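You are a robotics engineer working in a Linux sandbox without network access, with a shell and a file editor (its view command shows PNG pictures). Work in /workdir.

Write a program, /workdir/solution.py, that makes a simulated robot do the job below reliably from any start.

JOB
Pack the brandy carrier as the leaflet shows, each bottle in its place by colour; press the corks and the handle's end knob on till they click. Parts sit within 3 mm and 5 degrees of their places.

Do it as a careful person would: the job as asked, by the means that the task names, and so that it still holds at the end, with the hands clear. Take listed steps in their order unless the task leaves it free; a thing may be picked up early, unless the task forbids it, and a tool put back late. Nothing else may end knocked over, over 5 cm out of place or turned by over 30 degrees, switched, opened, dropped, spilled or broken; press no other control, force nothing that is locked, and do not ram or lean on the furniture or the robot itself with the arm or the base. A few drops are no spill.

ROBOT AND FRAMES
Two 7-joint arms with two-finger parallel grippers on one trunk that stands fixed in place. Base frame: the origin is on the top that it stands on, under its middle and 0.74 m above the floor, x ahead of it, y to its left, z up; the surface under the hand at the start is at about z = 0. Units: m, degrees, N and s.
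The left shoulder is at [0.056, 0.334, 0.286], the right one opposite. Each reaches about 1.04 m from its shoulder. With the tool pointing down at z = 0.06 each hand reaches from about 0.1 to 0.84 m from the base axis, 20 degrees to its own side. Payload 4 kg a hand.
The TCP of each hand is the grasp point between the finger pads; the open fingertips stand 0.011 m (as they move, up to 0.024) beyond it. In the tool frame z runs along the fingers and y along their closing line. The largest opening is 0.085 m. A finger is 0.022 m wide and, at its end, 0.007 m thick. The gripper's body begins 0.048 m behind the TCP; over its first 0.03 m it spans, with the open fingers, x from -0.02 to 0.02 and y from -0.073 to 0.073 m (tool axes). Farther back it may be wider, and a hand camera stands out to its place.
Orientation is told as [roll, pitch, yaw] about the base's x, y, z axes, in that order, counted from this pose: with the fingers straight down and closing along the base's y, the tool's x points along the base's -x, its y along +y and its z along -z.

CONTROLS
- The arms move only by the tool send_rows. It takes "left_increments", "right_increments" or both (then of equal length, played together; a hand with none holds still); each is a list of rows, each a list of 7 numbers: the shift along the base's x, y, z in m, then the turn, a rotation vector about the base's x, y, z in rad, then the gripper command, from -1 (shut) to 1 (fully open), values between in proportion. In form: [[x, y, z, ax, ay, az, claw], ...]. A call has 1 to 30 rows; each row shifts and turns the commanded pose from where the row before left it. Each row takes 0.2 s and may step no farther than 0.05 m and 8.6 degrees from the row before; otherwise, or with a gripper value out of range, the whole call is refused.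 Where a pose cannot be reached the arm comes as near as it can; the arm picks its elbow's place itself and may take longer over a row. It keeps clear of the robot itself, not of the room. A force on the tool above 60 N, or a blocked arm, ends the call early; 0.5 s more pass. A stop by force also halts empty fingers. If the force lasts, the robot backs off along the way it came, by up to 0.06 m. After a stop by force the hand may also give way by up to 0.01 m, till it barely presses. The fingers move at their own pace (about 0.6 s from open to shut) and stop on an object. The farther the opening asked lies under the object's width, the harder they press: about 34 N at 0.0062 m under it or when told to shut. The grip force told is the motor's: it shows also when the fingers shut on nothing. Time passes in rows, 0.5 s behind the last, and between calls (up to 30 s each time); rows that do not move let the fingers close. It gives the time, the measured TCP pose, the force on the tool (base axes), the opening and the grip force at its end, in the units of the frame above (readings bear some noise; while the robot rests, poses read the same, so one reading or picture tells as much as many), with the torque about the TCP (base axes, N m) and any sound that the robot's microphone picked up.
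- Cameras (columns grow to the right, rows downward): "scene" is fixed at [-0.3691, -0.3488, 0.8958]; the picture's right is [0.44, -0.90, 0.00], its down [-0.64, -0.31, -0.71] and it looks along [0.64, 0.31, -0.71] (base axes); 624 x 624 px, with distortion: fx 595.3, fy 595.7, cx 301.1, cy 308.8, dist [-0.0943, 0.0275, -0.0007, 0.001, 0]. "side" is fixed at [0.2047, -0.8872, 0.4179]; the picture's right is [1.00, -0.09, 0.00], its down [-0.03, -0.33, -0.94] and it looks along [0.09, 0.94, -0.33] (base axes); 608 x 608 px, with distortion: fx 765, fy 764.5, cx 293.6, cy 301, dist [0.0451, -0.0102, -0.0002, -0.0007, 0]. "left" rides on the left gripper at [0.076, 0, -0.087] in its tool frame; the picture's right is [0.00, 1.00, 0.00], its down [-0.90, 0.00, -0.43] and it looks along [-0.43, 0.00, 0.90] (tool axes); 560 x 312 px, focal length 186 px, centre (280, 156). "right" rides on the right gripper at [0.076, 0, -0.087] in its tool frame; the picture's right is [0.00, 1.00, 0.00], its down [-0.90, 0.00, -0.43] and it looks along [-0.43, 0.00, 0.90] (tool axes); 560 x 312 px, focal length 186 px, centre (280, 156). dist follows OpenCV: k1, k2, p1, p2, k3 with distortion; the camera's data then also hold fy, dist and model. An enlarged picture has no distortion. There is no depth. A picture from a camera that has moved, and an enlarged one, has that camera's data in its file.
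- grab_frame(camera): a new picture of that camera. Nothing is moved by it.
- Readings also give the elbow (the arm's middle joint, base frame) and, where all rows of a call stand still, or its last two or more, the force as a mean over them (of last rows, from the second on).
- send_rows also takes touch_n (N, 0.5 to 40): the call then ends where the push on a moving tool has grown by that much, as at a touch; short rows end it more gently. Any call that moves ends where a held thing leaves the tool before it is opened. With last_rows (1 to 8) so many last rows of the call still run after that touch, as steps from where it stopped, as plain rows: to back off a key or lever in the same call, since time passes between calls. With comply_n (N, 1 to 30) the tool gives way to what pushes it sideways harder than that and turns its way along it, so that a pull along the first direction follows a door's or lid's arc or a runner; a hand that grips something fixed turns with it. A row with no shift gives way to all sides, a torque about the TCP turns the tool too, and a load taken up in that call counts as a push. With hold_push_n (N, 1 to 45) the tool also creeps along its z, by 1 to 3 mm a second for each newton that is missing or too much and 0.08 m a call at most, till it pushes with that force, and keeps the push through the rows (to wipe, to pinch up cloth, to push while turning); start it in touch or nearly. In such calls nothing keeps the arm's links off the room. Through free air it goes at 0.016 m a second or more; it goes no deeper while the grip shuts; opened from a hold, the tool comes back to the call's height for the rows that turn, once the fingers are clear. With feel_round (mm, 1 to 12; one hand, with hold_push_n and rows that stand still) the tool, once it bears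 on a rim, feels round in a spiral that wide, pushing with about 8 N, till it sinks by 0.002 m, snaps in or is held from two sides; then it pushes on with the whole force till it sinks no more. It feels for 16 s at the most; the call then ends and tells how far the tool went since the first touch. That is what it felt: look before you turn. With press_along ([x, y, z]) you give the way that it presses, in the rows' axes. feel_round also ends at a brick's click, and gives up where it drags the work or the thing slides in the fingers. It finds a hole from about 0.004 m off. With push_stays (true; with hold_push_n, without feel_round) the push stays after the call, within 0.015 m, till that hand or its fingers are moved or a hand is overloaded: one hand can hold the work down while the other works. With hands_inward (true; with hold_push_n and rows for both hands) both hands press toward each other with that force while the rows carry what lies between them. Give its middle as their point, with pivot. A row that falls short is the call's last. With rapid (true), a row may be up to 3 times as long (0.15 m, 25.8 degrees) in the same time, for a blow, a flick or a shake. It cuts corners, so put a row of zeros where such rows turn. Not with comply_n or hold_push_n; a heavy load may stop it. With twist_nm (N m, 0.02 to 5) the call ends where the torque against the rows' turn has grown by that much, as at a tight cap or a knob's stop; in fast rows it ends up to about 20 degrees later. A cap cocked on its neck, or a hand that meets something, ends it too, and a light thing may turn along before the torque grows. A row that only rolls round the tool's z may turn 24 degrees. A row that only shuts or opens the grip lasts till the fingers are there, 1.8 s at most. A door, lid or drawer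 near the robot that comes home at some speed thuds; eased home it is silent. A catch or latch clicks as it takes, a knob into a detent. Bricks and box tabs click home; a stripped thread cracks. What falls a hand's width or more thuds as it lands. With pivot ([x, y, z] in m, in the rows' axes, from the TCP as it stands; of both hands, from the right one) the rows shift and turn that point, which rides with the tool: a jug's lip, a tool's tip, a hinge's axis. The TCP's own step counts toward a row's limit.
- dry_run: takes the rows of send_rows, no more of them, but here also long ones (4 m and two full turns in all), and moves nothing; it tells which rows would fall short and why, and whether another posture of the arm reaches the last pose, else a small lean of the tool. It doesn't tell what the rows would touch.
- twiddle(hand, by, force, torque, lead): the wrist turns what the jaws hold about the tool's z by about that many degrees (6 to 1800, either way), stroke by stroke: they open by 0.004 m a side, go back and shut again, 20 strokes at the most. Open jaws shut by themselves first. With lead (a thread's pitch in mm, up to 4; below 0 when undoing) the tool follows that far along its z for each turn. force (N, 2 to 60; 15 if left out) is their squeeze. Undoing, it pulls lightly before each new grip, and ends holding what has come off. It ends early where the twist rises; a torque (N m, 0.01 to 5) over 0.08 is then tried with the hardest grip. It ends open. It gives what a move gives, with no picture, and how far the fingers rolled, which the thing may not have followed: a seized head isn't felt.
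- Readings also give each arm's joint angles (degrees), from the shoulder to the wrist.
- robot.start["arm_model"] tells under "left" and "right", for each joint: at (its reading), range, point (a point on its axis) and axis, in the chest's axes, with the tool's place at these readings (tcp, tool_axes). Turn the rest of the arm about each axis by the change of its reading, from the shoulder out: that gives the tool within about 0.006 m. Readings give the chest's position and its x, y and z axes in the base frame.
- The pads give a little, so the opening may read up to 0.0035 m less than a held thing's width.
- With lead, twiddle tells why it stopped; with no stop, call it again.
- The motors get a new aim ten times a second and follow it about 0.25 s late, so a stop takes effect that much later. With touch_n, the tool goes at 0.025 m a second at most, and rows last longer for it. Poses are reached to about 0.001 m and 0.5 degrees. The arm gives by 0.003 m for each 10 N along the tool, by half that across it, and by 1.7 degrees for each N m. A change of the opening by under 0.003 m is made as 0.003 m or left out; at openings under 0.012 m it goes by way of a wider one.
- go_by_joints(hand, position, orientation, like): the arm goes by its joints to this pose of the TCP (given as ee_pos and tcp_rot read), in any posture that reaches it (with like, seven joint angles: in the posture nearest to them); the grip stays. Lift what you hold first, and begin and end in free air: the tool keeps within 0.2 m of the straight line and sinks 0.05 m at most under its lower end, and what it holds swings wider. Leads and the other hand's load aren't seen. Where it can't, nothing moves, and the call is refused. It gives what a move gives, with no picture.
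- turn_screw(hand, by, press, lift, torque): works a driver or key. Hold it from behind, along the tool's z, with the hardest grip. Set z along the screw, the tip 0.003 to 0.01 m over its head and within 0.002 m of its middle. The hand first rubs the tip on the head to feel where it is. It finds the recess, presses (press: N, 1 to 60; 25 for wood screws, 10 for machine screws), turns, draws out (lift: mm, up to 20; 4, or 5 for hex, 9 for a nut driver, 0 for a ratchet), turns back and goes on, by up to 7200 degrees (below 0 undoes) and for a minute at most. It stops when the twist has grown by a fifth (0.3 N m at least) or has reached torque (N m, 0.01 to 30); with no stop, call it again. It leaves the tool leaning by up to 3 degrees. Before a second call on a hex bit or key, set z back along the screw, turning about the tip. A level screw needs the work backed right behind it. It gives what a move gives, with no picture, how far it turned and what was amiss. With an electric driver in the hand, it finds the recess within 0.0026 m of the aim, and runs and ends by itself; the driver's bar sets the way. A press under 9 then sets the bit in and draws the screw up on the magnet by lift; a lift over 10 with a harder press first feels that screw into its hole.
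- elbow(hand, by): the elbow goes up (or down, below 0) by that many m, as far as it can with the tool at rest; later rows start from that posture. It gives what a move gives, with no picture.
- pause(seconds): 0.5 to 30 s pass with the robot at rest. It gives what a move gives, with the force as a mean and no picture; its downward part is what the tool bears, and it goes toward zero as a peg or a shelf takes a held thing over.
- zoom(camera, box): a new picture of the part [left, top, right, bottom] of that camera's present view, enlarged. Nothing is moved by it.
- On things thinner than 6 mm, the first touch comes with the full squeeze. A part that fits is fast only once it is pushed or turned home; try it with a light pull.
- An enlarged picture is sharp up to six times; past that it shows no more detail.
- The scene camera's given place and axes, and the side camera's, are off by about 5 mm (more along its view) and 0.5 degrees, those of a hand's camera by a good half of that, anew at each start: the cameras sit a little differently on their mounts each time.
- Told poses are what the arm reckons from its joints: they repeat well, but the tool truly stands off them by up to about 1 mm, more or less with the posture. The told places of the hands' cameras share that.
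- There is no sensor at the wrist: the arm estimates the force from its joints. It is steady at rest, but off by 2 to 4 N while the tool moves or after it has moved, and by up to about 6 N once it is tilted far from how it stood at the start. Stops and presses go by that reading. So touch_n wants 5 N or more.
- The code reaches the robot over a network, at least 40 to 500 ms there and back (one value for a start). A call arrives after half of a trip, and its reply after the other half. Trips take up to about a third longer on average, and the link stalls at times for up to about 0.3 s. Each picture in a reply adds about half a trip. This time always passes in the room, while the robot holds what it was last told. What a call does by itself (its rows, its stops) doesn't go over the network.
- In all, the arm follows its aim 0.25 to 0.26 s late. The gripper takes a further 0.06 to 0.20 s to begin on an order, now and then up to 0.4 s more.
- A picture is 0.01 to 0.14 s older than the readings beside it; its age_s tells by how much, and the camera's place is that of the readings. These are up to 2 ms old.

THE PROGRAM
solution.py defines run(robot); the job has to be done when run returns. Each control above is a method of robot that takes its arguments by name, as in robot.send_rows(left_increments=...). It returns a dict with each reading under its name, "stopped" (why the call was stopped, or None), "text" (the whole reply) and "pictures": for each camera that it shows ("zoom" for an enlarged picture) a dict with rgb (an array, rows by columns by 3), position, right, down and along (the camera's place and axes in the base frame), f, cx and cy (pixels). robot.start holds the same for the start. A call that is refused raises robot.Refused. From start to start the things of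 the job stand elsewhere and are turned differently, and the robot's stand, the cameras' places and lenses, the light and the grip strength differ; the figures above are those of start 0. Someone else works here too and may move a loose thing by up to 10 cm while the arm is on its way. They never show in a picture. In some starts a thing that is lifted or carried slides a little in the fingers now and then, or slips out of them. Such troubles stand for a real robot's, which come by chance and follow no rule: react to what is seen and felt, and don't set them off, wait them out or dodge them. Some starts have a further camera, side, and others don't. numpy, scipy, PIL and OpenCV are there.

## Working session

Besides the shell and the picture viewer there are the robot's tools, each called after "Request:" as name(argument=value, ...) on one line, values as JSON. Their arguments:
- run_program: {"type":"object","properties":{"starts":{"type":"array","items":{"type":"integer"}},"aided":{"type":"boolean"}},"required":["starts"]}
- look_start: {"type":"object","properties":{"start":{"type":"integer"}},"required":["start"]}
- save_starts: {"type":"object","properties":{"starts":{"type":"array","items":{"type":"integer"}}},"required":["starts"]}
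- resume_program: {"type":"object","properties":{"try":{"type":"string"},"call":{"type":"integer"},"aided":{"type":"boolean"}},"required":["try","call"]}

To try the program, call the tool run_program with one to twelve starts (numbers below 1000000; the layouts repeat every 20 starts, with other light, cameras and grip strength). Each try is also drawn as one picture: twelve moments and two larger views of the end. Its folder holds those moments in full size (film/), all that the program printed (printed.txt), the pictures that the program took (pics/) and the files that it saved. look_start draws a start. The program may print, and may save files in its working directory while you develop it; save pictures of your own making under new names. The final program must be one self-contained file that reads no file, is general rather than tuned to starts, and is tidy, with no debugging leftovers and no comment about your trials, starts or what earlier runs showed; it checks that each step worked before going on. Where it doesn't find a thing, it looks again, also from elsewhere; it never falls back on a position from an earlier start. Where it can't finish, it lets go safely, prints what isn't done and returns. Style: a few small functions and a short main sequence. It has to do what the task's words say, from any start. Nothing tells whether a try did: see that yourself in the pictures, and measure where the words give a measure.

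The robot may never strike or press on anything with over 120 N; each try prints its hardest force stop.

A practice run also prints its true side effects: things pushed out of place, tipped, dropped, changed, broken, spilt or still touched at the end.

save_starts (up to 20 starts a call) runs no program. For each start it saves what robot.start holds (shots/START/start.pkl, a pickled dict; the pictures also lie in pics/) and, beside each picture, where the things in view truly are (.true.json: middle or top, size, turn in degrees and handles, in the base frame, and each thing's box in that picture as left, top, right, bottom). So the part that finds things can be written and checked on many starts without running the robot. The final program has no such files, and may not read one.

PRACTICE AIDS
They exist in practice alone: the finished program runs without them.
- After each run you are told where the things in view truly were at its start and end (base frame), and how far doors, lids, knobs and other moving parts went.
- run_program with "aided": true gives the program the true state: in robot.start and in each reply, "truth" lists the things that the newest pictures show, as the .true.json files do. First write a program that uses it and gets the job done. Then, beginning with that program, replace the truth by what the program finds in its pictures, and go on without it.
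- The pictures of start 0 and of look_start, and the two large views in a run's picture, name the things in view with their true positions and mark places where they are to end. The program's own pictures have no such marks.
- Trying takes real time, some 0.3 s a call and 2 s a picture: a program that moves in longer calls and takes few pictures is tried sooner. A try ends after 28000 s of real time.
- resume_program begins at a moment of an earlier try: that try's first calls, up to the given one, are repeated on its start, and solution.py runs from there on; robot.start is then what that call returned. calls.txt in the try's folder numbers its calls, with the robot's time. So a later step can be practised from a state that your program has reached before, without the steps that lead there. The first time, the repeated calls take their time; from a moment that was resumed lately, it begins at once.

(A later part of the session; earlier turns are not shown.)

```bash
cd /workdir; ls; ps aux | grep python | head; cat tmp/plan_all.txt; cat tmp/rand_a.txt
```

```text
build.sh
dev
pics
runs
shots
solution.py
src
src_v1
start0
tmp
agent     5478  0.0  0.0   4320  2648 ?        S    00:00   0:00 grep python
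rand 0
rand 1
rand 2
rand 3
rand 4
rand 5
  FAIL there is no room to move the red bottle's cork
rand 6
rand 7
rand 8
rand 9
rand 10
rand 11
rand 12
rand 13
rand 14
rand 15
rand 16
```

```bash
cd /workdir; wc -l src/* solution.py dev/*; cat build.sh; cat dev/hooks.py
```

```text
   170 src/p1_geometry.py
   178 src/p2_models.py
   117 src/p3_vision.py
    83 src/p4_survey.py
   173 src/p5_arm.py
   225 src/p6_scene.py
   300 src/p7_job.py
  1341 solution.py
    41 dev/cal2.py
    49 dev/cal3.py
    68 dev/cal4.py
     5 dev/dbg.py
    54 dev/dims.py
    16 dev/dims2.py
     6 dev/dims3.py
    17 dev/dims4.py
    11 dev/dims5.py
    20 dev/fits.py
    83 dev/geom.py
    95 dev/hooks.py
    33 dev/layout.py
    26 dev/plan_dbg.py
    21 dev/plan_test.py
    64 dev/probe.py
    19 dev/rand_test.py
     3 dev/seg.sh
    57 dev/smoke.py
    12 dev/stock_test.py
    15 dev/surv.py
  3302 total
#!/bin/bash
cd /workdir
cat src/p*.py > solution.py
[ "$1" = final ] || cat dev/hooks.py >> solution.py
python3 -c "import ast;ast.parse(open('solution.py').read())" && wc -l solution.py


# ================================================================ dev hooks
import time as _time, pickle as _pickle, os as _os
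np.set_printoptions(precision=2, suppress=True, linewidth=220)
_N = [0, 0]
def _log(*a):
    with open("log.txt", "a") as f: print(*a, file=f)
def _p(pose):
    return f"{pose[:3,3].round(1)} h{bearing(pose[:2,1])+90:.1f} t{bearing([-pose[2,2],pose[2,0]]):.1f}"
def _pv(views):
    return [(cv2.imencode(".png", v.rgb)[1], v.pose, v.focal, v.centre, [(h.shape.boxes[0][0][1], h.pose) for h in v.hand[:1]]) for v in views]
_JOB = []
_ji = Job.__init__
def _jinit(self, robot):
    _ji(self, robot); _JOB[:] = [self]
Job.__init__ = _jinit
_follow = Arm.follow
def _f(self, poses, step=35, **o):
    why = _follow(self, poses, step, **o); r = self.reply
    extra = [l for l in r["text"].splitlines() if not l.startswith(("left_", "right_", "time", "chest", "left joints", "right joints", "head", "stopped in"))]
    short = why[:16] + why[why.find("):") + 1:][:40] if why else ""
    post = self.posture(self.pose); ag = o.get("against")
    _log(f"  {r['time']:.1f} {self.side[0]} n{len(poses)} { {k: v for k, v in o.items() if k != 'against'} or ''} -> {_p(self.pose)} err{difference(poses[-1], self.pose).round(1)} F{self.read('force').round(0)} w{self.opening:.1f} g{self.read('grip_force'):.0f} e{length(post[0]-1000*self.read('elbow')) if post else -1:.0f}",
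         f"AG {_p(ag.pose)} F{ag.read('force').round(0)}" if ag else "", short, " | ".join(extra)[:260])
    return why
Arm.follow = _f
_fit = fit
_QUIET = [False]
def _show(thing, views, pose, others, n):
    ims = []
    for v in views:
        im = cv2.resize(v.rgb, None, fx=2, fy=2, interpolation=cv2.INTER_CUBIC)
        tr = Trace(v, Thing(thing.shape, pose), others)
        for x, y in (tr.project(pose) + 0.5) * 2 - 0.5: cv2.circle(im, (int(x * 16), int(y * 16)), 14, (0, 255, 255), -1, cv2.LINE_AA, 4)
        ims.append(im)
    cv2.imwrite(f"fit{n:03d}.jpg", np.vstack(ims)[..., ::-1])
def _dump(name, thing, start, pose, share, play, pivot, others, views):
    _pickle.dump(dict(name=name, start=start, pose=pose, share=share, play=play, pivot=pivot,
        others=[(getattr(o, "name", None), o.pose) for o in others if hasattr(o, "name")], views=_pv(views)), open(f"fit{_N[0]:03d}.pkl", "wb"))
def fit(thing, views, play, pivot=None, others=(), tolerance=0.2):
    t = _time.process_time(); pose, share = _fit(thing, views, play, pivot, others, tolerance)
    if _QUIET[0]:
        _QUIET.append((pose, share)); return pose, share
    pv = thing.pose if pivot is None else pivot
    d = inverse(pv) @ pose @ inverse(thing.pose) @ pv
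    _N[0] += 1; name = getattr(thing, "name", "hand")
    _log(f"  fit{_N[0]} {name} share {share:.2f} d{difference(shift(), d)} at {pose[:3,3]} yaw {bearing(pose[:,0]):.1f} cpu {_time.process_time()-t:.1f}")
    return pose, share
_refit = Scene.refit
def _rf(self, part, views, *plays, pivot=None, least=0.4):
    start = part.pose; others = [Thing(o.shape, o.pose) for o in self.things(part, ROOM[0])]
    for a, b in zip(others, self.things(part, ROOM[0])):
        if hasattr(b, "name"): a.name = b.name
    ok = _refit(self, part, views, *plays, pivot=pivot, least=least)
    if len(views) <= 2: _show(part, views, part.pose, others, _N[0])
    _dump(part.name, part, start, part.pose, ok, plays, pivot, others, views)
    return ok
Scene.refit = _rf
_recognise = Scene.recognise
def _rc(self, part, views):
    start = part.pose; _QUIET[:] = [True]; t = _time.process_time()
    _recognise(self, part, views)
    fits = sorted(_QUIET[1:], key=lambda f: -f[1]); _QUIET[:] = [False]; _N[0] += 1
    _log(f"  fit{_N[0]} recognise {part.name}", [(round(float(s), 2), round(np.degrees(np.arccos(np.clip(p[2, 2], -1, 1)))), round(bearing(p[:, 2])), p[:3, 3].round().tolist()) for p, s in fits[:4]], f"cpu {_time.process_time()-t:.0f}")
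    _show(part, views, fits[0][0], self.things(part, ROOM[0]), _N[0])
    _dump(part.name, part, start, fits[0][0], fits[0][1], None, None, self.things(part, ROOM[0]), views)
Scene.recognise = _rc
def _wrapm(cls, name):
    f = getattr(cls, name)
    def g(self, *a, **k):
        t = _time.process_time()
        _log(f"{name}", *[getattr(x, "name", getattr(x, "side", "")) for x in a])
        if name == "take_stock":
            _N[1] += 1
            _pickle.dump(dict(views=_pv(a[0]), parts=[(p.name, p.pose, p.packed) for p in [self.carrier] + self.parts], fixed=[t.pose for t in self.fixed[4:]]), open(f"survey{_N[1]:02d}.pkl", "wb"))
        if name == "move_to":
            _N[1] += 1; sc = _JOB[0].scene
            _pickle.dump(dict(part=self.part.name, goal=a[0], parts=[(p.name, p.pose, p.packed) for p in [sc.carrier] + sc.parts], fixed=[t.pose for t in sc.fixed[4:]], mishaps=[x.mishaps for x in self.arms]), open(f"plan{_N[1]:02d}.pkl", "wb"))
        try: r = f(self, *a, **k)
        except Trouble as e:
            _log(f"TROUBLE in {name}: {e}"); raise
        if name == "move_to": _log(f"  plan{_N[1]} {r.arm.side} pick {_p(self.part.pose @ r.hold.pose)} put {_p(r.goal @ r.spin @ r.hold.pose)} c{r.cost:.1f} cpu {_time.process_time()-t:.1f}")
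        if name == "take_stock": _log(f"  stock{_N[1]}", [(p.name, p.pose[:2, 3].round().tolist(), round(np.degrees(np.arccos(np.clip(p.pose[2, 2], -1, 1))))) for p in self.things() if hasattr(p, "name")])
        return r
    setattr(cls, name, g)
for _n in ("get_ready", "look_round", "find_front", "examine", "check", "take", "release", "set_up_carrier", "insert", "advance", "poise", "press", "pack", "let_go", "set_down", "recover", "fetch"):
    if hasattr(Job, _n): _wrapm(Job, _n)
_wrapm(Scene, "take_stock"); _wrapm(Planner, "move_to"); _wrapm(Arm, "unwind")
_re = Arm.raise_elbow
def _r(self):
    t = self.reply["time"]; _re(self)
    if self.reply["time"] != t:
        post = self.posture(self.pose); _log(f"  {self.reply['time']:.1f} elbow {self.side} -> e{length(post[0]-1000*self.read('elbow')) if post else -1:.0f} {_p(self.pose)}", self.reply["text"].splitlines()[0][:100], self.reply["stopped"])
Arm.raise_elbow = _r
```

Request:
run_program(starts=[115,116,105,119,118,109,101,110,103,104,107,108])

```text
start 115: the program ran to its end; ended at 606 s after 249 calls; force stops 0; side effects: none; picture: runs/014_start115/film.png
truly, at the start (base frame, m): bottle carrier middle [0.255, 0.047, 0.085], turned 153.0 degrees; divider card middle [0.37, -0.125, 0.029], turned 0.0 degrees; divider card middle [0.37, -0.175, 0.029], turned 0.0 degrees; plum brandy bottle middle [0.395, 0.419, 0.059], turned -117.0 degrees; quince brandy bottle middle [0.275, 0.379, 0.059], turned 155.0 degrees; sage brandy bottle middle [0.123, 0.176, 0.059], turned -64.0 degrees; cherry liqueur bottle middle [0.385, 0.345, 0.059], turned -88.0 degrees; walnut liqueur bottle middle [0.418, 0.207, 0.059], turned -32.0 degrees; fig brandy bottle middle [0.185, 0.336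, 0.059], turned 149.0 degrees; handle rod middle [0.451, -0.25, 0.026], turned 0.0 degrees; cork middle [0.372, -0.26, 0.013], turned 7.0 degrees; cork middle [0.186, -0.236, 0.01], turned -33.0 degrees; cork middle [0.542, -0.2, 0.013], turned 97.0 degrees; cork middle [0.406, -0.005, 0.013], turned 60.0 degrees; cork middle [0.303, 0.211, 0.013], turned -28.0 degrees; cork middle [0.599, -0.127, 0.013], turned -29.0 degrees
truly, at the end (base frame, m): bottle carrier middle [0.304, 0.061, 0.085], turned -91.0 degrees; divider card middle [0.367, -0.078, 0.002], turned -2.0 degrees; divider card middle [0.304, 0.084, 0.033], turned 0.0 degrees; plum brandy bottle middle [0.395, 0.419, 0.059], turned -117.0 degrees; quince brandy bottle middle [0.275, 0.379, 0.059], turned 155.0 degrees; sage brandy bottle middle [0.123, 0.176, 0.059], turned -64.0 degrees; cherry liqueur bottle middle [0.385, 0.345, 0.059], turned -88.0 degrees; walnut liqueur bottle middle [0.418, 0.207, 0.059], turned -32.0 degrees; fig brandy bottle middle [0.185, 0.336, 0.059], turned 149.0 degrees; handle rod middle [0.451, -0.25, 0.026], turned 0.0 degrees; cork middle [0.372, -0.26, 0.013], turned 7.0 degrees; cork middle [0.186, -0.236, 0.01], turned -33.0 degrees; cork middle [0.542, -0.2, 0.013], turned 97.0 degrees; cork middle [0.406, -0.005, 0.013], turned 60.0 degrees; cork middle [0.303, 0.211, 0.013], turned -28.0 degrees; cork middle [0.599, -0.127, 0.013], turned -29.0 degrees
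Trouble: the right hand stopped on its way: stopped in row 10 (right hand): the held thing left the tool; the commanded pose is now the measured one
Trouble: the right card is not to be seen
Trouble: the right card is not to be seen
Trouble: the right card is not to be seen
Trouble: the right card is not to be seen
Trouble: the right card is not to be seen
Trouble: the right card is not to be seen
Stopping: gave up on the right card. Not done: right card, red bottle, black bottle, blue bottle, purple bottle, yellow bottle, green bottle, red bottle's cork, black bottle's cork, blue bottle's cork, purple bottle's cork, yellow bottle's cork, green bottle's cork, handle rod, end knob

start 116: the program ran to its end; ended at 1228 s after 545 calls; force stops 0; side effects: none; picture: runs/014_start116/film.png
truly, at the start (base frame, m): bottle carrier middle [0.376, -0.025, 0.085], turned -117.0 degrees; divider card middle [0.42, -0.175, 0.029], turned 0.0 degrees; divider card middle [0.42, -0.225, 0.029], turned 0.0 degrees; plum brandy bottle middle [0.471, 0.383, 0.059], turned 34.0 degrees; quince brandy bottle middle [0.343, 0.396, 0.059], turned -13.0 degrees; sage brandy bottle middle [0.381, 0.115, 0.059], turned 59.0 degrees; cherry liqueur bottle middle [0.418, 0.277, 0.059], turned -60.0 degrees; walnut liqueur bottle middle [0.471, 0.207, 0.059], turned -79.0 degrees; fig brandy bottle middle [0.316, 0.234, 0.059], turned 15.0 degrees; handle rod middle [0.501, -0.3, 0.026], turned 0.0 degrees; cork middle [0.23, -0.335, 0.013], turned -1.0 degrees; cork middle [0.173, -0.032, 0.013], turned 159.0 degrees; cork middle [0.2, 0.023, 0.013], turned 120.0 degrees; cork middle [0.172, -0.158, 0.013], turned 129.0 degrees; cork middle [0.368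, -0.264, 0.01], turned 4.0 degrees; cork middle [0.641, -0.156, 0.013], turned -45.0 degrees
truly, at the end (base frame, m): bottle carrier middle [0.405, -0.02, 0.085], turned -90.0 degrees; divider card middle [0.405, -0.042, 0.033], turned -1.0 degrees; divider card middle [0.404, 0.003, 0.033], turned 2.0 degrees; plum brandy bottle middle [0.382, 0.024, 0.067], turned -56.0 degrees; quince brandy bottle middle [0.383, -0.02, 0.067], turned -73.0 degrees; sage brandy bottle middle [0.382, -0.064, 0.067], turned 119.0 degrees; cherry liqueur bottle middle [0.427, 0.025, 0.067], turned -104.0 degrees; walnut liqueur bottle middle [0.428, -0.02, 0.067], turned -109.0 degrees; fig brandy bottle middle [0.427, -0.065, 0.067], turned 90.0 degrees; handle rod middle [0.404, -0.023, 0.151], turned 0.0 degrees; cork middle [0.382, 0.024, 0.126], turned 120.0 degrees; cork middle [0.427, -0.065, 0.126], turned 124.0 degrees; cork middle [0.383, -0.02, 0.126], turned 90.0 degrees; cork middle [0.427, 0.025, 0.126], turned 144.0 degrees; cork middle [0.382, -0.064, 0.126], turned 57.0 degrees; cork middle [0.428, -0.02, 0.126], turned -14.0 degrees
Trouble: the carrier is not where it was
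Trouble: the green bottle's cork is not where it was

start 105: the program ran to its end; ended at 1267 s after 527 calls; force stops 0; side effects: none; picture: runs/014_start105/film.png
truly, at the start (base frame, m): bottle carrier middle [0.212, 0.055, 0.085], turned 78.0 degrees; divider card middle [0.37, -0.175, 0.029], turned 0.0 degrees; divider card middle [0.37, -0.225, 0.029], turned 0.0 degrees; plum brandy bottle middle [0.351, 0.329, 0.059], turned 10.0 degrees; quince brandy bottle middle [0.24, 0.388, 0.059], turned -64.0 degrees; sage brandy bottle middle [0.096, 0.07, 0.059], turned 3.0 degrees; cherry liqueur bottle middle [0.392, 0.215, 0.059], turned -3.0 degrees; walnut liqueur bottle middle [0.425, 0.151, 0.059], turned 114.0 degrees; fig brandy bottle middle [0.255, 0.217, 0.059], turned -129.0 degrees; handle rod middle [0.451, -0.3, 0.026], turned 0.0 degrees; cork middle [0.33, -0.313, 0.013], turned 126.0 degrees; cork middle [0.336, 0.07, 0.013], turned -23.0 degrees; cork middle [0.078, -0.148, 0.013], turned 88.0 degrees; cork middle [0.419, 0.049, 0.013], turned 103.0 degrees; cork middle [0.08, -0.035, 0.013], turned 105.0 degrees; cork middle [0.345, -0.034, 0.013], turned 122.0 degrees
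truly, at the end (base frame, m): bottle carrier middle [0.525, 0.0, 0.085], turned -88.0 degrees; divider card middle [0.526, -0.022, 0.033], turned 1.0 degrees; divider card middle [0.524, 0.023, 0.033], turned -178.0 degrees; plum brandy bottle middle [0.502, 0.044, 0.067], turned -123.0 degrees; quince brandy bottle middle [0.503, 0.0, 0.067], turned -33.0 degrees; sage brandy bottle middle [0.505, -0.045, 0.067], turned 111.0 degrees; cherry liqueur bottle middle [0.546, 0.045, 0.067], turned -46.0 degrees; walnut liqueur bottle middle [0.547, 0.001, 0.067], turned 134.0 degrees; fig brandy bottle middle [0.55, -0.044, 0.067], turned -39.0 degrees; handle rod middle [0.526, -0.003, 0.151], turned 2.0 degrees; cork middle [0.547, 0.001, 0.126], turned 82.0 degrees; cork middle [0.55, -0.044, 0.126], turned -20.0 degrees; cork middle [0.503, 0.0, 0.126], turned 70.0 degrees; cork middle [0.546, 0.045, 0.126], turned -119.0 degrees; cork middle [0.505, -0.045, 0.126], turned -120.0 degrees; cork middle [0.502, 0.044, 0.126], turned -72.0 degrees
Trouble: the left hand stopped on its way: stopped in row 4 (left hand): the held thing left the tool; the commanded pose is now the measured one

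start 119: the program ran to its end; ended at 1018 s after 477 calls; force stops 0; side effects: none; picture: runs/014_start119/film.png
truly, at the start (base frame, m): bottle carrier middle [0.402, 0.104, 0.085], turned -74.0 degrees; divider card middle [0.42, -0.125, 0.029], turned 0.0 degrees; divider card middle [0.42, -0.175, 0.029], turned 0.0 degrees; plum brandy bottle middle [0.427, 0.429, 0.059], turned -6.0 degrees; quince brandy bottle middle [0.083, 0.238, 0.059], turned 57.0 degrees; sage brandy bottle middle [0.239, 0.204, 0.059], turned -132.0 degrees; cherry liqueur bottle middle [0.347, 0.353, 0.059], turned -46.0 degrees; walnut liqueur bottle middle [0.415, 0.254, 0.059], turned -93.0 degrees; fig brandy bottle middle [0.233, 0.275, 0.059], turned -80.0 degrees; handle rod middle [0.501, -0.25, 0.026], turned 0.0 degrees; cork middle [0.235, -0.288, 0.013], turned 55.0 degrees; cork middle [0.252, 0.045, 0.013], turned -139.0 degrees; cork middle [0.163, 0.117, 0.013], turned -4.0 degrees; cork middle [0.411, -0.049, 0.013], turned -146.0 degrees; cork middle [0.265, -0.024, 0.013], turned -107.0 degrees; cork middle [0.603, -0.074, 0.013], turned -62.0 degrees
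truly, at the end (base frame, m): bottle carrier middle [0.404, 0.08, 0.085], turned -90.0 degrees; divider card middle [0.404, 0.058, 0.033], turned -2.0 degrees; divider card middle [0.404, 0.103, 0.033], turned 1.0 degrees; plum brandy bottle middle [0.382, 0.125, 0.067], turned -111.0 degrees; quince brandy bottle middle [0.382, 0.08, 0.067], turned -18.0 degrees; sage brandy bottle middle [0.382, 0.036, 0.067], turned -87.0 degrees; cherry liqueur bottle middle [0.427, 0.124, 0.067], turned -106.0 degrees; walnut liqueur bottle middle [0.427, 0.081, 0.067], turned -137.0 degrees; fig brandy bottle middle [0.427, 0.035, 0.067], turned -5.0 degrees; handle rod middle [0.404, 0.077, 0.151], turned 0.0 degrees; cork middle [0.382, 0.08, 0.126], turned 83.0 degrees; cork middle [0.382, 0.125, 0.126], turned 146.0 degrees; cork middle [0.382, 0.036, 0.126], turned 72.0 degrees; cork middle [0.427, 0.124, 0.126], turned -101.0 degrees; cork middle [0.427, 0.081, 0.126], turned -137.0 degrees; cork middle [0.427, 0.035, 0.126], turned -32.0 degrees

start 118: the program ran to its end; ended at 1467 s after 612 calls; force stops 0; side effects: none; picture: runs/014_start118/film.png
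truly, at the start (base frame, m): bottle carrier middle [0.367, -0.09, 0.085], turned 4.0 degrees; divider card middle [0.42, -0.225, 0.029], turned 0.0 degrees; divider card middle [0.42, -0.275, 0.029], turned 0.0 degrees; plum brandy bottle middle [0.471, 0.297, 0.059], turned -128.0 degrees; quince brandy bottle middle [0.368, 0.284, 0.059], turned 65.0 degrees; sage brandy bottle middle [0.161, 0.003, 0.059], turned 156.0 degrees; cherry liqueur bottle middle [0.292, 0.102, 0.059], turned 112.0 degrees; walnut liqueur bottle middle [0.355, 0.019, 0.059], turned 12.0 degrees; fig brandy bottle middle [0.251, 0.217, 0.059], turned -75.0 degrees; handle rod middle [0.501, -0.35, 0.026], turned 0.0 degrees; cork middle [0.28, -0.373, 0.013], turned 134.0 degrees; cork middle [0.376, 0.082, 0.013], turned 97.0 degrees; cork middle [0.169, -0.208, 0.013], turned -135.0 degrees; cork middle [0.594, -0.126, 0.013], turned -92.0 degrees; cork middle [0.118, -0.231, 0.013], turned -90.0 degrees; cork middle [0.259, -0.037, 0.013], turned 176.0 degrees
truly, at the end (base frame, m): bottle carrier middle [0.484, 0.021, 0.085], turned -90.0 degrees; divider card middle [0.484, -0.002, 0.033], turned 0.0 degrees; divider card middle [0.484, 0.044, 0.033], turned 1.0 degrees; plum brandy bottle middle [0.462, 0.066, 0.067], turned 55.0 degrees; quince brandy bottle middle [0.462, 0.021, 0.067], turned 35.0 degrees; sage brandy bottle middle [0.463, -0.024, 0.067], turned -114.0 degrees; cherry liqueur bottle middle [0.507, 0.067, 0.067], turned 96.0 degrees; walnut liqueur bottle middle [0.507, 0.022, 0.067], turned 12.0 degrees; fig brandy bottle middle [0.506, -0.024, 0.067], turned 15.0 degrees; handle rod middle [0.501, -0.35, 0.026], turned 0.0 degrees; cork middle [0.507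, 0.022, 0.126], turned 89.0 degrees; cork middle [0.462, 0.066, 0.126], turned 112.0 degrees; cork middle [0.506, -0.024, 0.126], turned 151.0 degrees; cork middle [0.507, 0.067, 0.126], turned 44.0 degrees; cork middle [0.056, -0.271, 0.013], turned -82.0 degrees; cork middle [0.462, 0.021, 0.126], turned -169.0 degrees
Trouble: the carrier is not where it was
Trouble: the left hand stopped on its way: stopped in row 12 (left hand): the held thing left the tool; the commanded pose is now the measured one
Trouble: the green bottle's cork is not to be seen
Trouble: there is no room to move the green bottle's cork
Trouble: there is no room to move the green bottle's cork
Trouble: there is no room to move the green bottle's cork
Trouble: there is no room to move the green bottle's cork
Trouble: there is no room to move the green bottle's cork
Trouble: there is no room to move the green bottle's cork
Stopping: gave up on the green bottle's cork. Not done: green bottle's cork, handle rod, end knob

start 109: the program ran to its end; ended at 1226 s after 519 calls; force stops 0; side effects: none; picture: runs/014_start109/film.png
truly, at the start (base frame, m): bottle carrier middle [0.363, -0.068, 0.085], turned -145.0 degrees; divider card middle [0.42, -0.275, 0.029], turned 0.0 degrees; divider card middle [0.42, -0.325, 0.029], turned 0.0 degrees; plum brandy bottle middle [0.416, 0.283, 0.059], turned -47.0 degrees; quince brandy bottle middle [0.138, 0.22, 0.059], turned 121.0 degrees; sage brandy bottle middle [0.297, 0.11, 0.059], turned -9.0 degrees; cherry liqueur bottle middle [0.467, 0.136, 0.059], turned 9.0 degrees; walnut liqueur bottle middle [0.426, 0.061, 0.059], turned -88.0 degrees; fig brandy bottle middle [0.124, 0.004, 0.059], turned 126.0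 degrees; handle rod middle [0.501, -0.4, 0.026], turned 0.0 degrees; cork middle [0.566, -0.254, 0.013], turned -138.0 degrees; cork middle [0.213, -0.104, 0.013], turned -14.0 degrees; cork middle [0.558, -0.327, 0.013], turned 96.0 degrees; cork middle [0.283, -0.203, 0.013], turned 96.0 degrees; cork middle [0.563, -0.044, 0.013], turned -13.0 degrees; cork middle [0.197, -0.316, 0.013], turned 159.0 degrees
truly, at the end (base frame, m): bottle carrier middle [0.403, -0.079, 0.085], turned -90.0 degrees; divider card middle [0.402, -0.101, 0.033], turned 1.0 degrees; divider card middle [0.402, -0.056, 0.033], turned 3.0 degrees; plum brandy bottle middle [0.381, -0.036, 0.067], turned 149.0 degrees; quince brandy bottle middle [0.381, -0.08, 0.067], turned 76.0 degrees; sage brandy bottle middle [0.38, -0.124, 0.067], turned 111.0 degrees; cherry liqueur bottle middle [0.425, -0.034, 0.067], turned -21.0 degrees; walnut liqueur bottle middle [0.425, -0.078, 0.067], turned -86.0 degrees; fig brandy bottle middle [0.426, -0.124, 0.067], turned 114.0 degrees; handle rod middle [0.403, -0.082, 0.151], turned 0.0 degrees; cork middle [0.426, -0.124, 0.126], turned -90.0 degrees; cork middle [0.38, -0.124, 0.126], turned 30.0 degrees; cork middle [0.425, -0.078, 0.126], turned 142.0 degrees; cork middle [0.381, -0.08, 0.126], turned 142.0 degrees; cork middle [0.425, -0.034, 0.126], turned 18.0 degrees; cork middle [0.381, -0.036, 0.126], turned -21.0 degrees
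Trouble: the right hand stopped on its way: stopped in row 4 (right hand): the held thing left the tool; the commanded pose is now the measured one

start 101: the program ran to its end; ended at 1488 s after 573 calls; force stops 0; side effects: none; picture: runs/014_start101/film.png
truly, at the start (base frame, m): bottle carrier middle [0.262, 0.061, 0.085], turned 1.0 degrees; divider card middle [0.42, -0.125, 0.029], turned 0.0 degrees; divider card middle [0.42, -0.175, 0.029], turned 0.0 degrees; plum brandy bottle middle [0.497, 0.393, 0.059], turned -100.0 degrees; quince brandy bottle middle [0.34, 0.437, 0.059], turned 61.0 degrees; sage brandy bottle middle [0.3, 0.277, 0.059], turned 66.0 degrees; cherry liqueur bottle middle [0.446, 0.201, 0.059], turned -24.0 degrees; walnut liqueur bottle middle [0.439, 0.121, 0.059], turned 165.0 degrees; fig brandy bottle middle [0.386, 0.289, 0.059], turned 158.0 degrees; handle rod middle [0.501, -0.25, 0.026], turned 0.0 degrees; cork middle [0.415, 0.064, 0.013], turned -16.0 degrees; cork middle [0.286, 0.185, 0.013], turned -36.0 degrees; cork middle [0.381, -0.269, 0.013], turned -155.0 degrees; cork middle [0.368, -0.022, 0.013], turned 112.0 degrees; cork middle [0.091, -0.117, 0.013], turned -156.0 degrees; cork middle [0.327, -0.38, 0.013], turned -126.0 degrees
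truly, at the end (base frame, m): bottle carrier middle [0.284, 0.058, 0.085], turned -90.0 degrees; divider card middle [0.285, 0.036, 0.033], turned -1.0 degrees; divider card middle [0.285, 0.081, 0.033], turned 1.0 degrees; plum brandy bottle middle [0.262, 0.102, 0.067], turned 65.0 degrees; quince brandy bottle middle [0.262, 0.058, 0.067], turned 5.0 degrees; sage brandy bottle middle [0.262, 0.012, 0.067], turned 170.0 degrees; cherry liqueur bottle middle [0.307, 0.103, 0.067], turned -69.0 degrees; walnut liqueur bottle middle [0.306, 0.058, 0.067], turned 150.0 degrees; fig brandy bottle middle [0.307, 0.013, 0.067], turned 170.0 degrees; handle rod middle [0.284, 0.054, 0.151], turned 180.0 degrees; cork middle [0.307, 0.013, 0.126], turned -1.0 degrees; cork middle [0.262, 0.102, 0.126], turned 163.0 degrees; cork middle [0.306, 0.058, 0.126], turned -80.0 degrees; cork middle [0.307, 0.103, 0.126], turned 98.0 degrees; cork middle [0.262, 0.058, 0.126], turned -112.0 degrees; cork middle [0.262, 0.012, 0.126], turned 24.0 degrees
Trouble: the carrier is not where it was
Trouble: the carrier is not where it was

start 110: the program ran to its end; ended at 1334 s after 563 calls; force stops 0; side effects: none; picture: runs/014_start110/film.png
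truly, at the start (base frame, m): bottle carrier middle [0.18, -0.006, 0.085], turned 96.0 degrees; divider card middle [0.42, -0.225, 0.029], turned 0.0 degrees; divider card middle [0.42, -0.275, 0.029], turned 0.0 degrees; plum brandy bottle middle [0.49, 0.143, 0.059], turned 35.0 degrees; quince brandy bottle middle [0.373, 0.378, 0.059], turned 29.0 degrees; sage brandy bottle middle [0.384, 0.018, 0.059], turned 104.0 degrees; cherry liqueur bottle middle [0.379, 0.259, 0.059], turned -65.0 degrees; walnut liqueur bottle middle [0.33, 0.133, 0.059], turned 82.0 degrees; fig brandy bottle middle [0.228, 0.181, 0.059], turned -24.0 degrees; handle rod middle [0.501, -0.35, 0.026], turned 0.0 degrees; cork middle [0.623, -0.184, 0.013], turned -124.0 degrees; cork middle [0.085, -0.116, 0.013], turned 85.0 degrees; cork middle [0.287, -0.124, 0.013], turned -175.0 degrees; cork middle [0.558, -0.14, 0.013], turned 139.0 degrees; cork middle [0.3, -0.386, 0.013], turned -165.0 degrees; cork middle [0.147, -0.18, 0.013], turned -147.0 degrees
truly, at the end (base frame, m): bottle carrier middle [0.505, 0.0, 0.085], turned -89.0 degrees; divider card middle [0.506, -0.022, 0.033], turned 1.0 degrees; divider card middle [0.505, 0.022, 0.033], turned 2.0 degrees; plum brandy bottle middle [0.483, 0.043, 0.067], turned -129.0 degrees; quince brandy bottle middle [0.483, -0.001, 0.067], turned -30.0 degrees; sage brandy bottle middle [0.484, -0.045, 0.067], turned -121.0 degrees; cherry liqueur bottle middle [0.527, 0.045, 0.067], turned -110.0 degrees; walnut liqueur bottle middle [0.527, 0.001, 0.067], turned 66.0 degrees; fig brandy bottle middle [0.528, -0.045, 0.067], turned -39.0 degrees; handle rod middle [0.506, -0.004, 0.151], turned 1.0 degrees; cork middle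 [0.527, 0.045, 0.126], turned 13.0 degrees; cork middle [0.483, 0.043, 0.126], turned 41.0 degrees; cork middle [0.484, -0.045, 0.126], turned 117.0 degrees; cork middle [0.527, 0.001, 0.126], turned -160.0 degrees; cork middle [0.528, -0.045, 0.126], turned -72.0 degrees; cork middle [0.483, -0.001, 0.126], turned -131.0 degrees
Trouble: the fingers missed the blue bottle's cork
Trouble: the green bottle's cork is not where it was

start 103: the program ran to its end; ended at 1204 s after 478 calls; force stops 0; side effects: none; picture: runs/014_start103/film.png
truly, at the start (base frame, m): bottle carrier middle [0.329, 0.155, 0.085], turned -155.0 degrees; divider card middle [0.42, -0.025, 0.029], turned 0.0 degrees; divider card middle [0.42, -0.075, 0.029], turned 0.0 degrees; plum brandy bottle middle [0.323, 0.603, 0.059], turned -24.0 degrees; quince brandy bottle middle [0.137, 0.416, 0.059], turned -145.0 degrees; sage brandy bottle middle [0.244, 0.335, 0.059], turned 12.0 degrees; cherry liqueur bottle middle [0.414, 0.466, 0.059], turned -15.0 degrees; walnut liqueur bottle middle [0.434, 0.272, 0.059], turned -11.0 degrees; fig brandy bottle middle [0.426, 0.372, 0.059], turned -36.0 degrees; handle rod middle [0.501, -0.15, 0.026], turned 0.0 degrees; cork middle [0.302, -0.216, 0.013], turned 44.0 degrees; cork middle [0.346, -0.143, 0.013], turned -164.0 degrees; cork middle [0.493, 0.094, 0.013], turned -153.0 degrees; cork middle [0.408, -0.211, 0.013], turned 120.0 degrees; cork middle [0.143, 0.04, 0.013], turned 135.0 degrees; cork middle [0.12, -0.151, 0.013], turned 126.0 degrees
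truly, at the end (base frame, m): bottle carrier middle [0.345, 0.158, 0.085], turned -90.0 degrees; divider card middle [0.344, 0.136, 0.033], turned -1.0 degrees; divider card middle [0.345, 0.181, 0.033], turned 0.0 degrees; plum brandy bottle middle [0.323, 0.203, 0.067], turned 126.0 degrees; quince brandy bottle middle [0.322, 0.159, 0.067], turned 79.0 degrees; sage brandy bottle middle [0.323, 0.113, 0.067], turned 101.0 degrees; cherry liqueur bottle middle [0.367, 0.203, 0.067], turned -91.0 degrees; walnut liqueur bottle middle [0.368, 0.158, 0.067], turned -42.0 degrees; fig brandy bottle middle [0.367, 0.113, 0.067], turned -21.0 degrees; handle rod middle [0.345, 0.155, 0.151], turned 0.0 degrees; cork middle [0.368, 0.158, 0.126], turned 58.0 degrees; cork middle [0.323, 0.203, 0.126], turned -15.0 degrees; cork middle [0.367, 0.203, 0.126], turned -138.0 degrees; cork middle [0.367, 0.113, 0.126], turned 179.0 degrees; cork middle [0.323, 0.113, 0.126], turned -166.0 degrees; cork middle [0.322, 0.159, 0.126], turned 170.0 degrees

start 104: the program ran to its end; ended at 1142 s after 484 calls; force stops 0; side effects: none; picture: runs/014_start104/film.png
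truly, at the start (base frame, m): bottle carrier middle [0.287, 0.117, 0.085], turned 75.0 degrees; divider card middle [0.42, -0.075, 0.029], turned 0.0 degrees; divider card middle [0.42, -0.125, 0.029], turned 0.0 degrees; plum brandy bottle middle [0.455, 0.439, 0.059], turned -137.0 degrees; quince brandy bottle middle [0.208, 0.362, 0.059], turned -132.0 degrees; sage brandy bottle middle [0.217, 0.281, 0.059], turned -82.0 degrees; cherry liqueur bottle middle [0.505, 0.255, 0.059], turned -106.0 degrees; walnut liqueur bottle middle [0.525, 0.352, 0.059], turned -156.0 degrees; fig brandy bottle middle [0.304, 0.268, 0.059], turned -79.0 degrees; handle rod middle [0.501, -0.2, 0.026], turned 0.0 degrees; cork middle [0.163, -0.042, 0.013], turned -98.0 degrees; cork middle [0.252, -0.237, 0.013], turned 26.0 degrees; cork middle [0.162, -0.197, 0.013], turned 44.0 degrees; cork middle [0.383, -0.243, 0.013], turned 144.0 degrees; cork middle [0.435, 0.068, 0.013], turned -18.0 degrees; cork middle [0.345, -0.041, 0.013], turned -85.0 degrees
truly, at the end (base frame, m): bottle carrier middle [0.324, 0.1, 0.085], turned -90.0 degrees; divider card middle [0.324, 0.078, 0.033], turned -3.0 degrees; divider card middle [0.324, 0.123, 0.033], turned 1.0 degrees; plum brandy bottle middle [0.302, 0.144, 0.067], turned 133.0 degrees; quince brandy bottle middle [0.301, 0.1, 0.067], turned 167.0 degrees; sage brandy bottle middle [0.301, 0.056, 0.067], turned 129.0 degrees; cherry liqueur bottle middle [0.347, 0.145, 0.067], turned -151.0 degrees; walnut liqueur bottle middle [0.347, 0.101, 0.067], turned 143.0 degrees; fig brandy bottle middle [0.346, 0.055, 0.067], turned -19.0 degrees; handle rod middle [0.324, 0.097, 0.151], turned 0.0 degrees; cork middle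 [0.301, 0.056, 0.126], turned -38.0 degrees; cork middle [0.301, 0.1, 0.126], turned 55.0 degrees; cork middle [0.346, 0.055, 0.126], turned -30.0 degrees; cork middle [0.347, 0.101, 0.126], turned -147.0 degrees; cork middle [0.302, 0.144, 0.126], turned -124.0 degrees; cork middle [0.347, 0.145, 0.126], turned -129.0 degrees

start 107: the program ran to its end; ended at 1532 s after 571 calls; force stops 0; side effects: none; picture: runs/014_start107/film.png
truly, at the start (base frame, m): bottle carrier middle [0.387, -0.005, 0.085], turned 85.0 degrees; divider card middle [0.42, -0.175, 0.029], turned 0.0 degrees; divider card middle [0.42, -0.225, 0.029], turned 0.0 degrees; plum brandy bottle middle [0.495, 0.333, 0.059], turned -107.0 degrees; quince brandy bottle middle [0.299, 0.37, 0.059], turned 107.0 degrees; sage brandy bottle middle [0.213, 0.028, 0.059], turned -16.0 degrees; cherry liqueur bottle middle [0.469, 0.258, 0.059], turned -106.0 degrees; walnut liqueur bottle middle [0.452, 0.119, 0.059], turned -137.0 degrees; fig brandy bottle middle [0.304, 0.134, 0.059], turned 84.0 degrees; handle rod middle [0.501, -0.3, 0.026], turned 0.0 degrees; cork middle [0.655, -0.116, 0.013], turned 143.0 degrees; cork middle [0.109, -0.146, 0.013], turned 140.0 degrees; cork middle [0.582, -0.181, 0.013], turned -112.0 degrees; cork middle [0.5, -0.075, 0.013], turned 115.0 degrees; cork middle [0.265, -0.065, 0.013], turned -53.0 degrees; cork middle [0.419, -0.361, 0.013], turned 45.0 degrees
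truly, at the end (base frame, m): bottle carrier middle [0.409, -0.018, 0.085], turned -89.0 degrees; divider card middle [0.409, -0.04, 0.033], turned 1.0 degrees; divider card middle [0.408, 0.005, 0.033], turned 3.0 degrees; plum brandy bottle middle [0.386, 0.027, 0.067], turned 165.0 degrees; quince brandy bottle middle [0.386, -0.019, 0.067], turned 49.0 degrees; sage brandy bottle middle [0.388, -0.062, 0.067], turned 76.0 degrees; cherry liqueur bottle middle [0.43, 0.028, 0.067], turned -150.0 degrees; walnut liqueur bottle middle [0.431, -0.016, 0.067], turned 166.0 degrees; fig brandy bottle middle [0.432, -0.062, 0.067], turned 85.0 degrees; handle rod middle [0.409, -0.021, 0.151], turned 1.0 degrees; cork middle [0.432, -0.062, 0.126], turned -172.0 degrees; cork middle [0.386, -0.019, 0.126], turned -173.0 degrees; cork middle [0.431, -0.016, 0.126], turned -81.0 degrees; cork middle [0.43, 0.028, 0.126], turned 41.0 degrees; cork middle [0.386, 0.027, 0.126], turned -141.0 degrees; cork middle [0.388, -0.062, 0.126], turned 78.0 degrees
Trouble: the fingers missed the blue bottle's cork
Trouble: the green bottle's cork is not where it was

start 108: the program ran to its end; ended at 1155 s after 512 calls; force stops 0; side effects: none; picture: runs/014_start108/film.png
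truly, at the start (base frame, m): bottle carrier middle [0.278, -0.016, 0.085], turned 76.0 degrees; divider card middle [0.32, -0.175, 0.029], turned 0.0 degrees; divider card middle [0.32, -0.225, 0.029], turned 0.0 degrees; plum brandy bottle middle [0.356, 0.388, 0.059], turned -177.0 degrees; quince brandy bottle middle [0.234, 0.418, 0.059], turned 135.0 degrees; sage brandy bottle middle [0.292, 0.199, 0.059], turned -23.0 degrees; cherry liqueur bottle middle [0.318, 0.307, 0.059], turned -30.0 degrees; walnut liqueur bottle middle [0.386, 0.167, 0.059], turned 90.0 degrees; fig brandy bottle middle [0.159, 0.122, 0.059], turned 96.0 degrees; handle rod middle [0.401, -0.3, 0.026], turned 0.0 degrees; cork middle [0.009, -0.093, 0.013], turned 87.0 degrees; cork middle [0.197, -0.279, 0.013], turned -15.0 degrees; cork middle [0.122, -0.03, 0.013], turned 115.0 degrees; cork middle [0.497, -0.224, 0.013], turned 168.0 degrees; cork middle [0.181, -0.023, 0.013], turned 22.0 degrees; cork middle [0.374, -0.015, 0.013], turned -59.0 degrees
truly, at the end (base frame, m): bottle carrier middle [0.524, -0.058, 0.085], turned -89.0 degrees; divider card middle [0.525, -0.08, 0.033], turned 1.0 degrees; divider card middle [0.524, -0.036, 0.033], turned 2.0 degrees; plum brandy bottle middle [0.501, -0.013, 0.067], turned 33.0 degrees; quince brandy bottle middle [0.502, -0.059, 0.067], turned -59.0 degrees; sage brandy bottle middle [0.503, -0.104, 0.067], turned 173.0 degrees; cherry liqueur bottle middle [0.547, -0.012, 0.067], turned -90.0 degrees; walnut liqueur bottle middle [0.547, -0.057, 0.067], turned 0.0 degrees; fig brandy bottle middle [0.547, -0.102, 0.067], turned 83.0 degrees; handle rod middle [0.525, -0.062, 0.151], turned 1.0 degrees; cork middle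 [0.501, -0.013, 0.126], turned 59.0 degrees; cork middle [0.503, -0.104, 0.126], turned 31.0 degrees; cork middle [0.547, -0.057, 0.126], turned 175.0 degrees; cork middle [0.547, -0.013, 0.126], turned 109.0 degrees; cork middle [0.502, -0.059, 0.126], turned 53.0 degrees; cork middle [0.547, -0.102, 0.126], turned -43.0 degrees
Trouble: the carrier is not where it was
```

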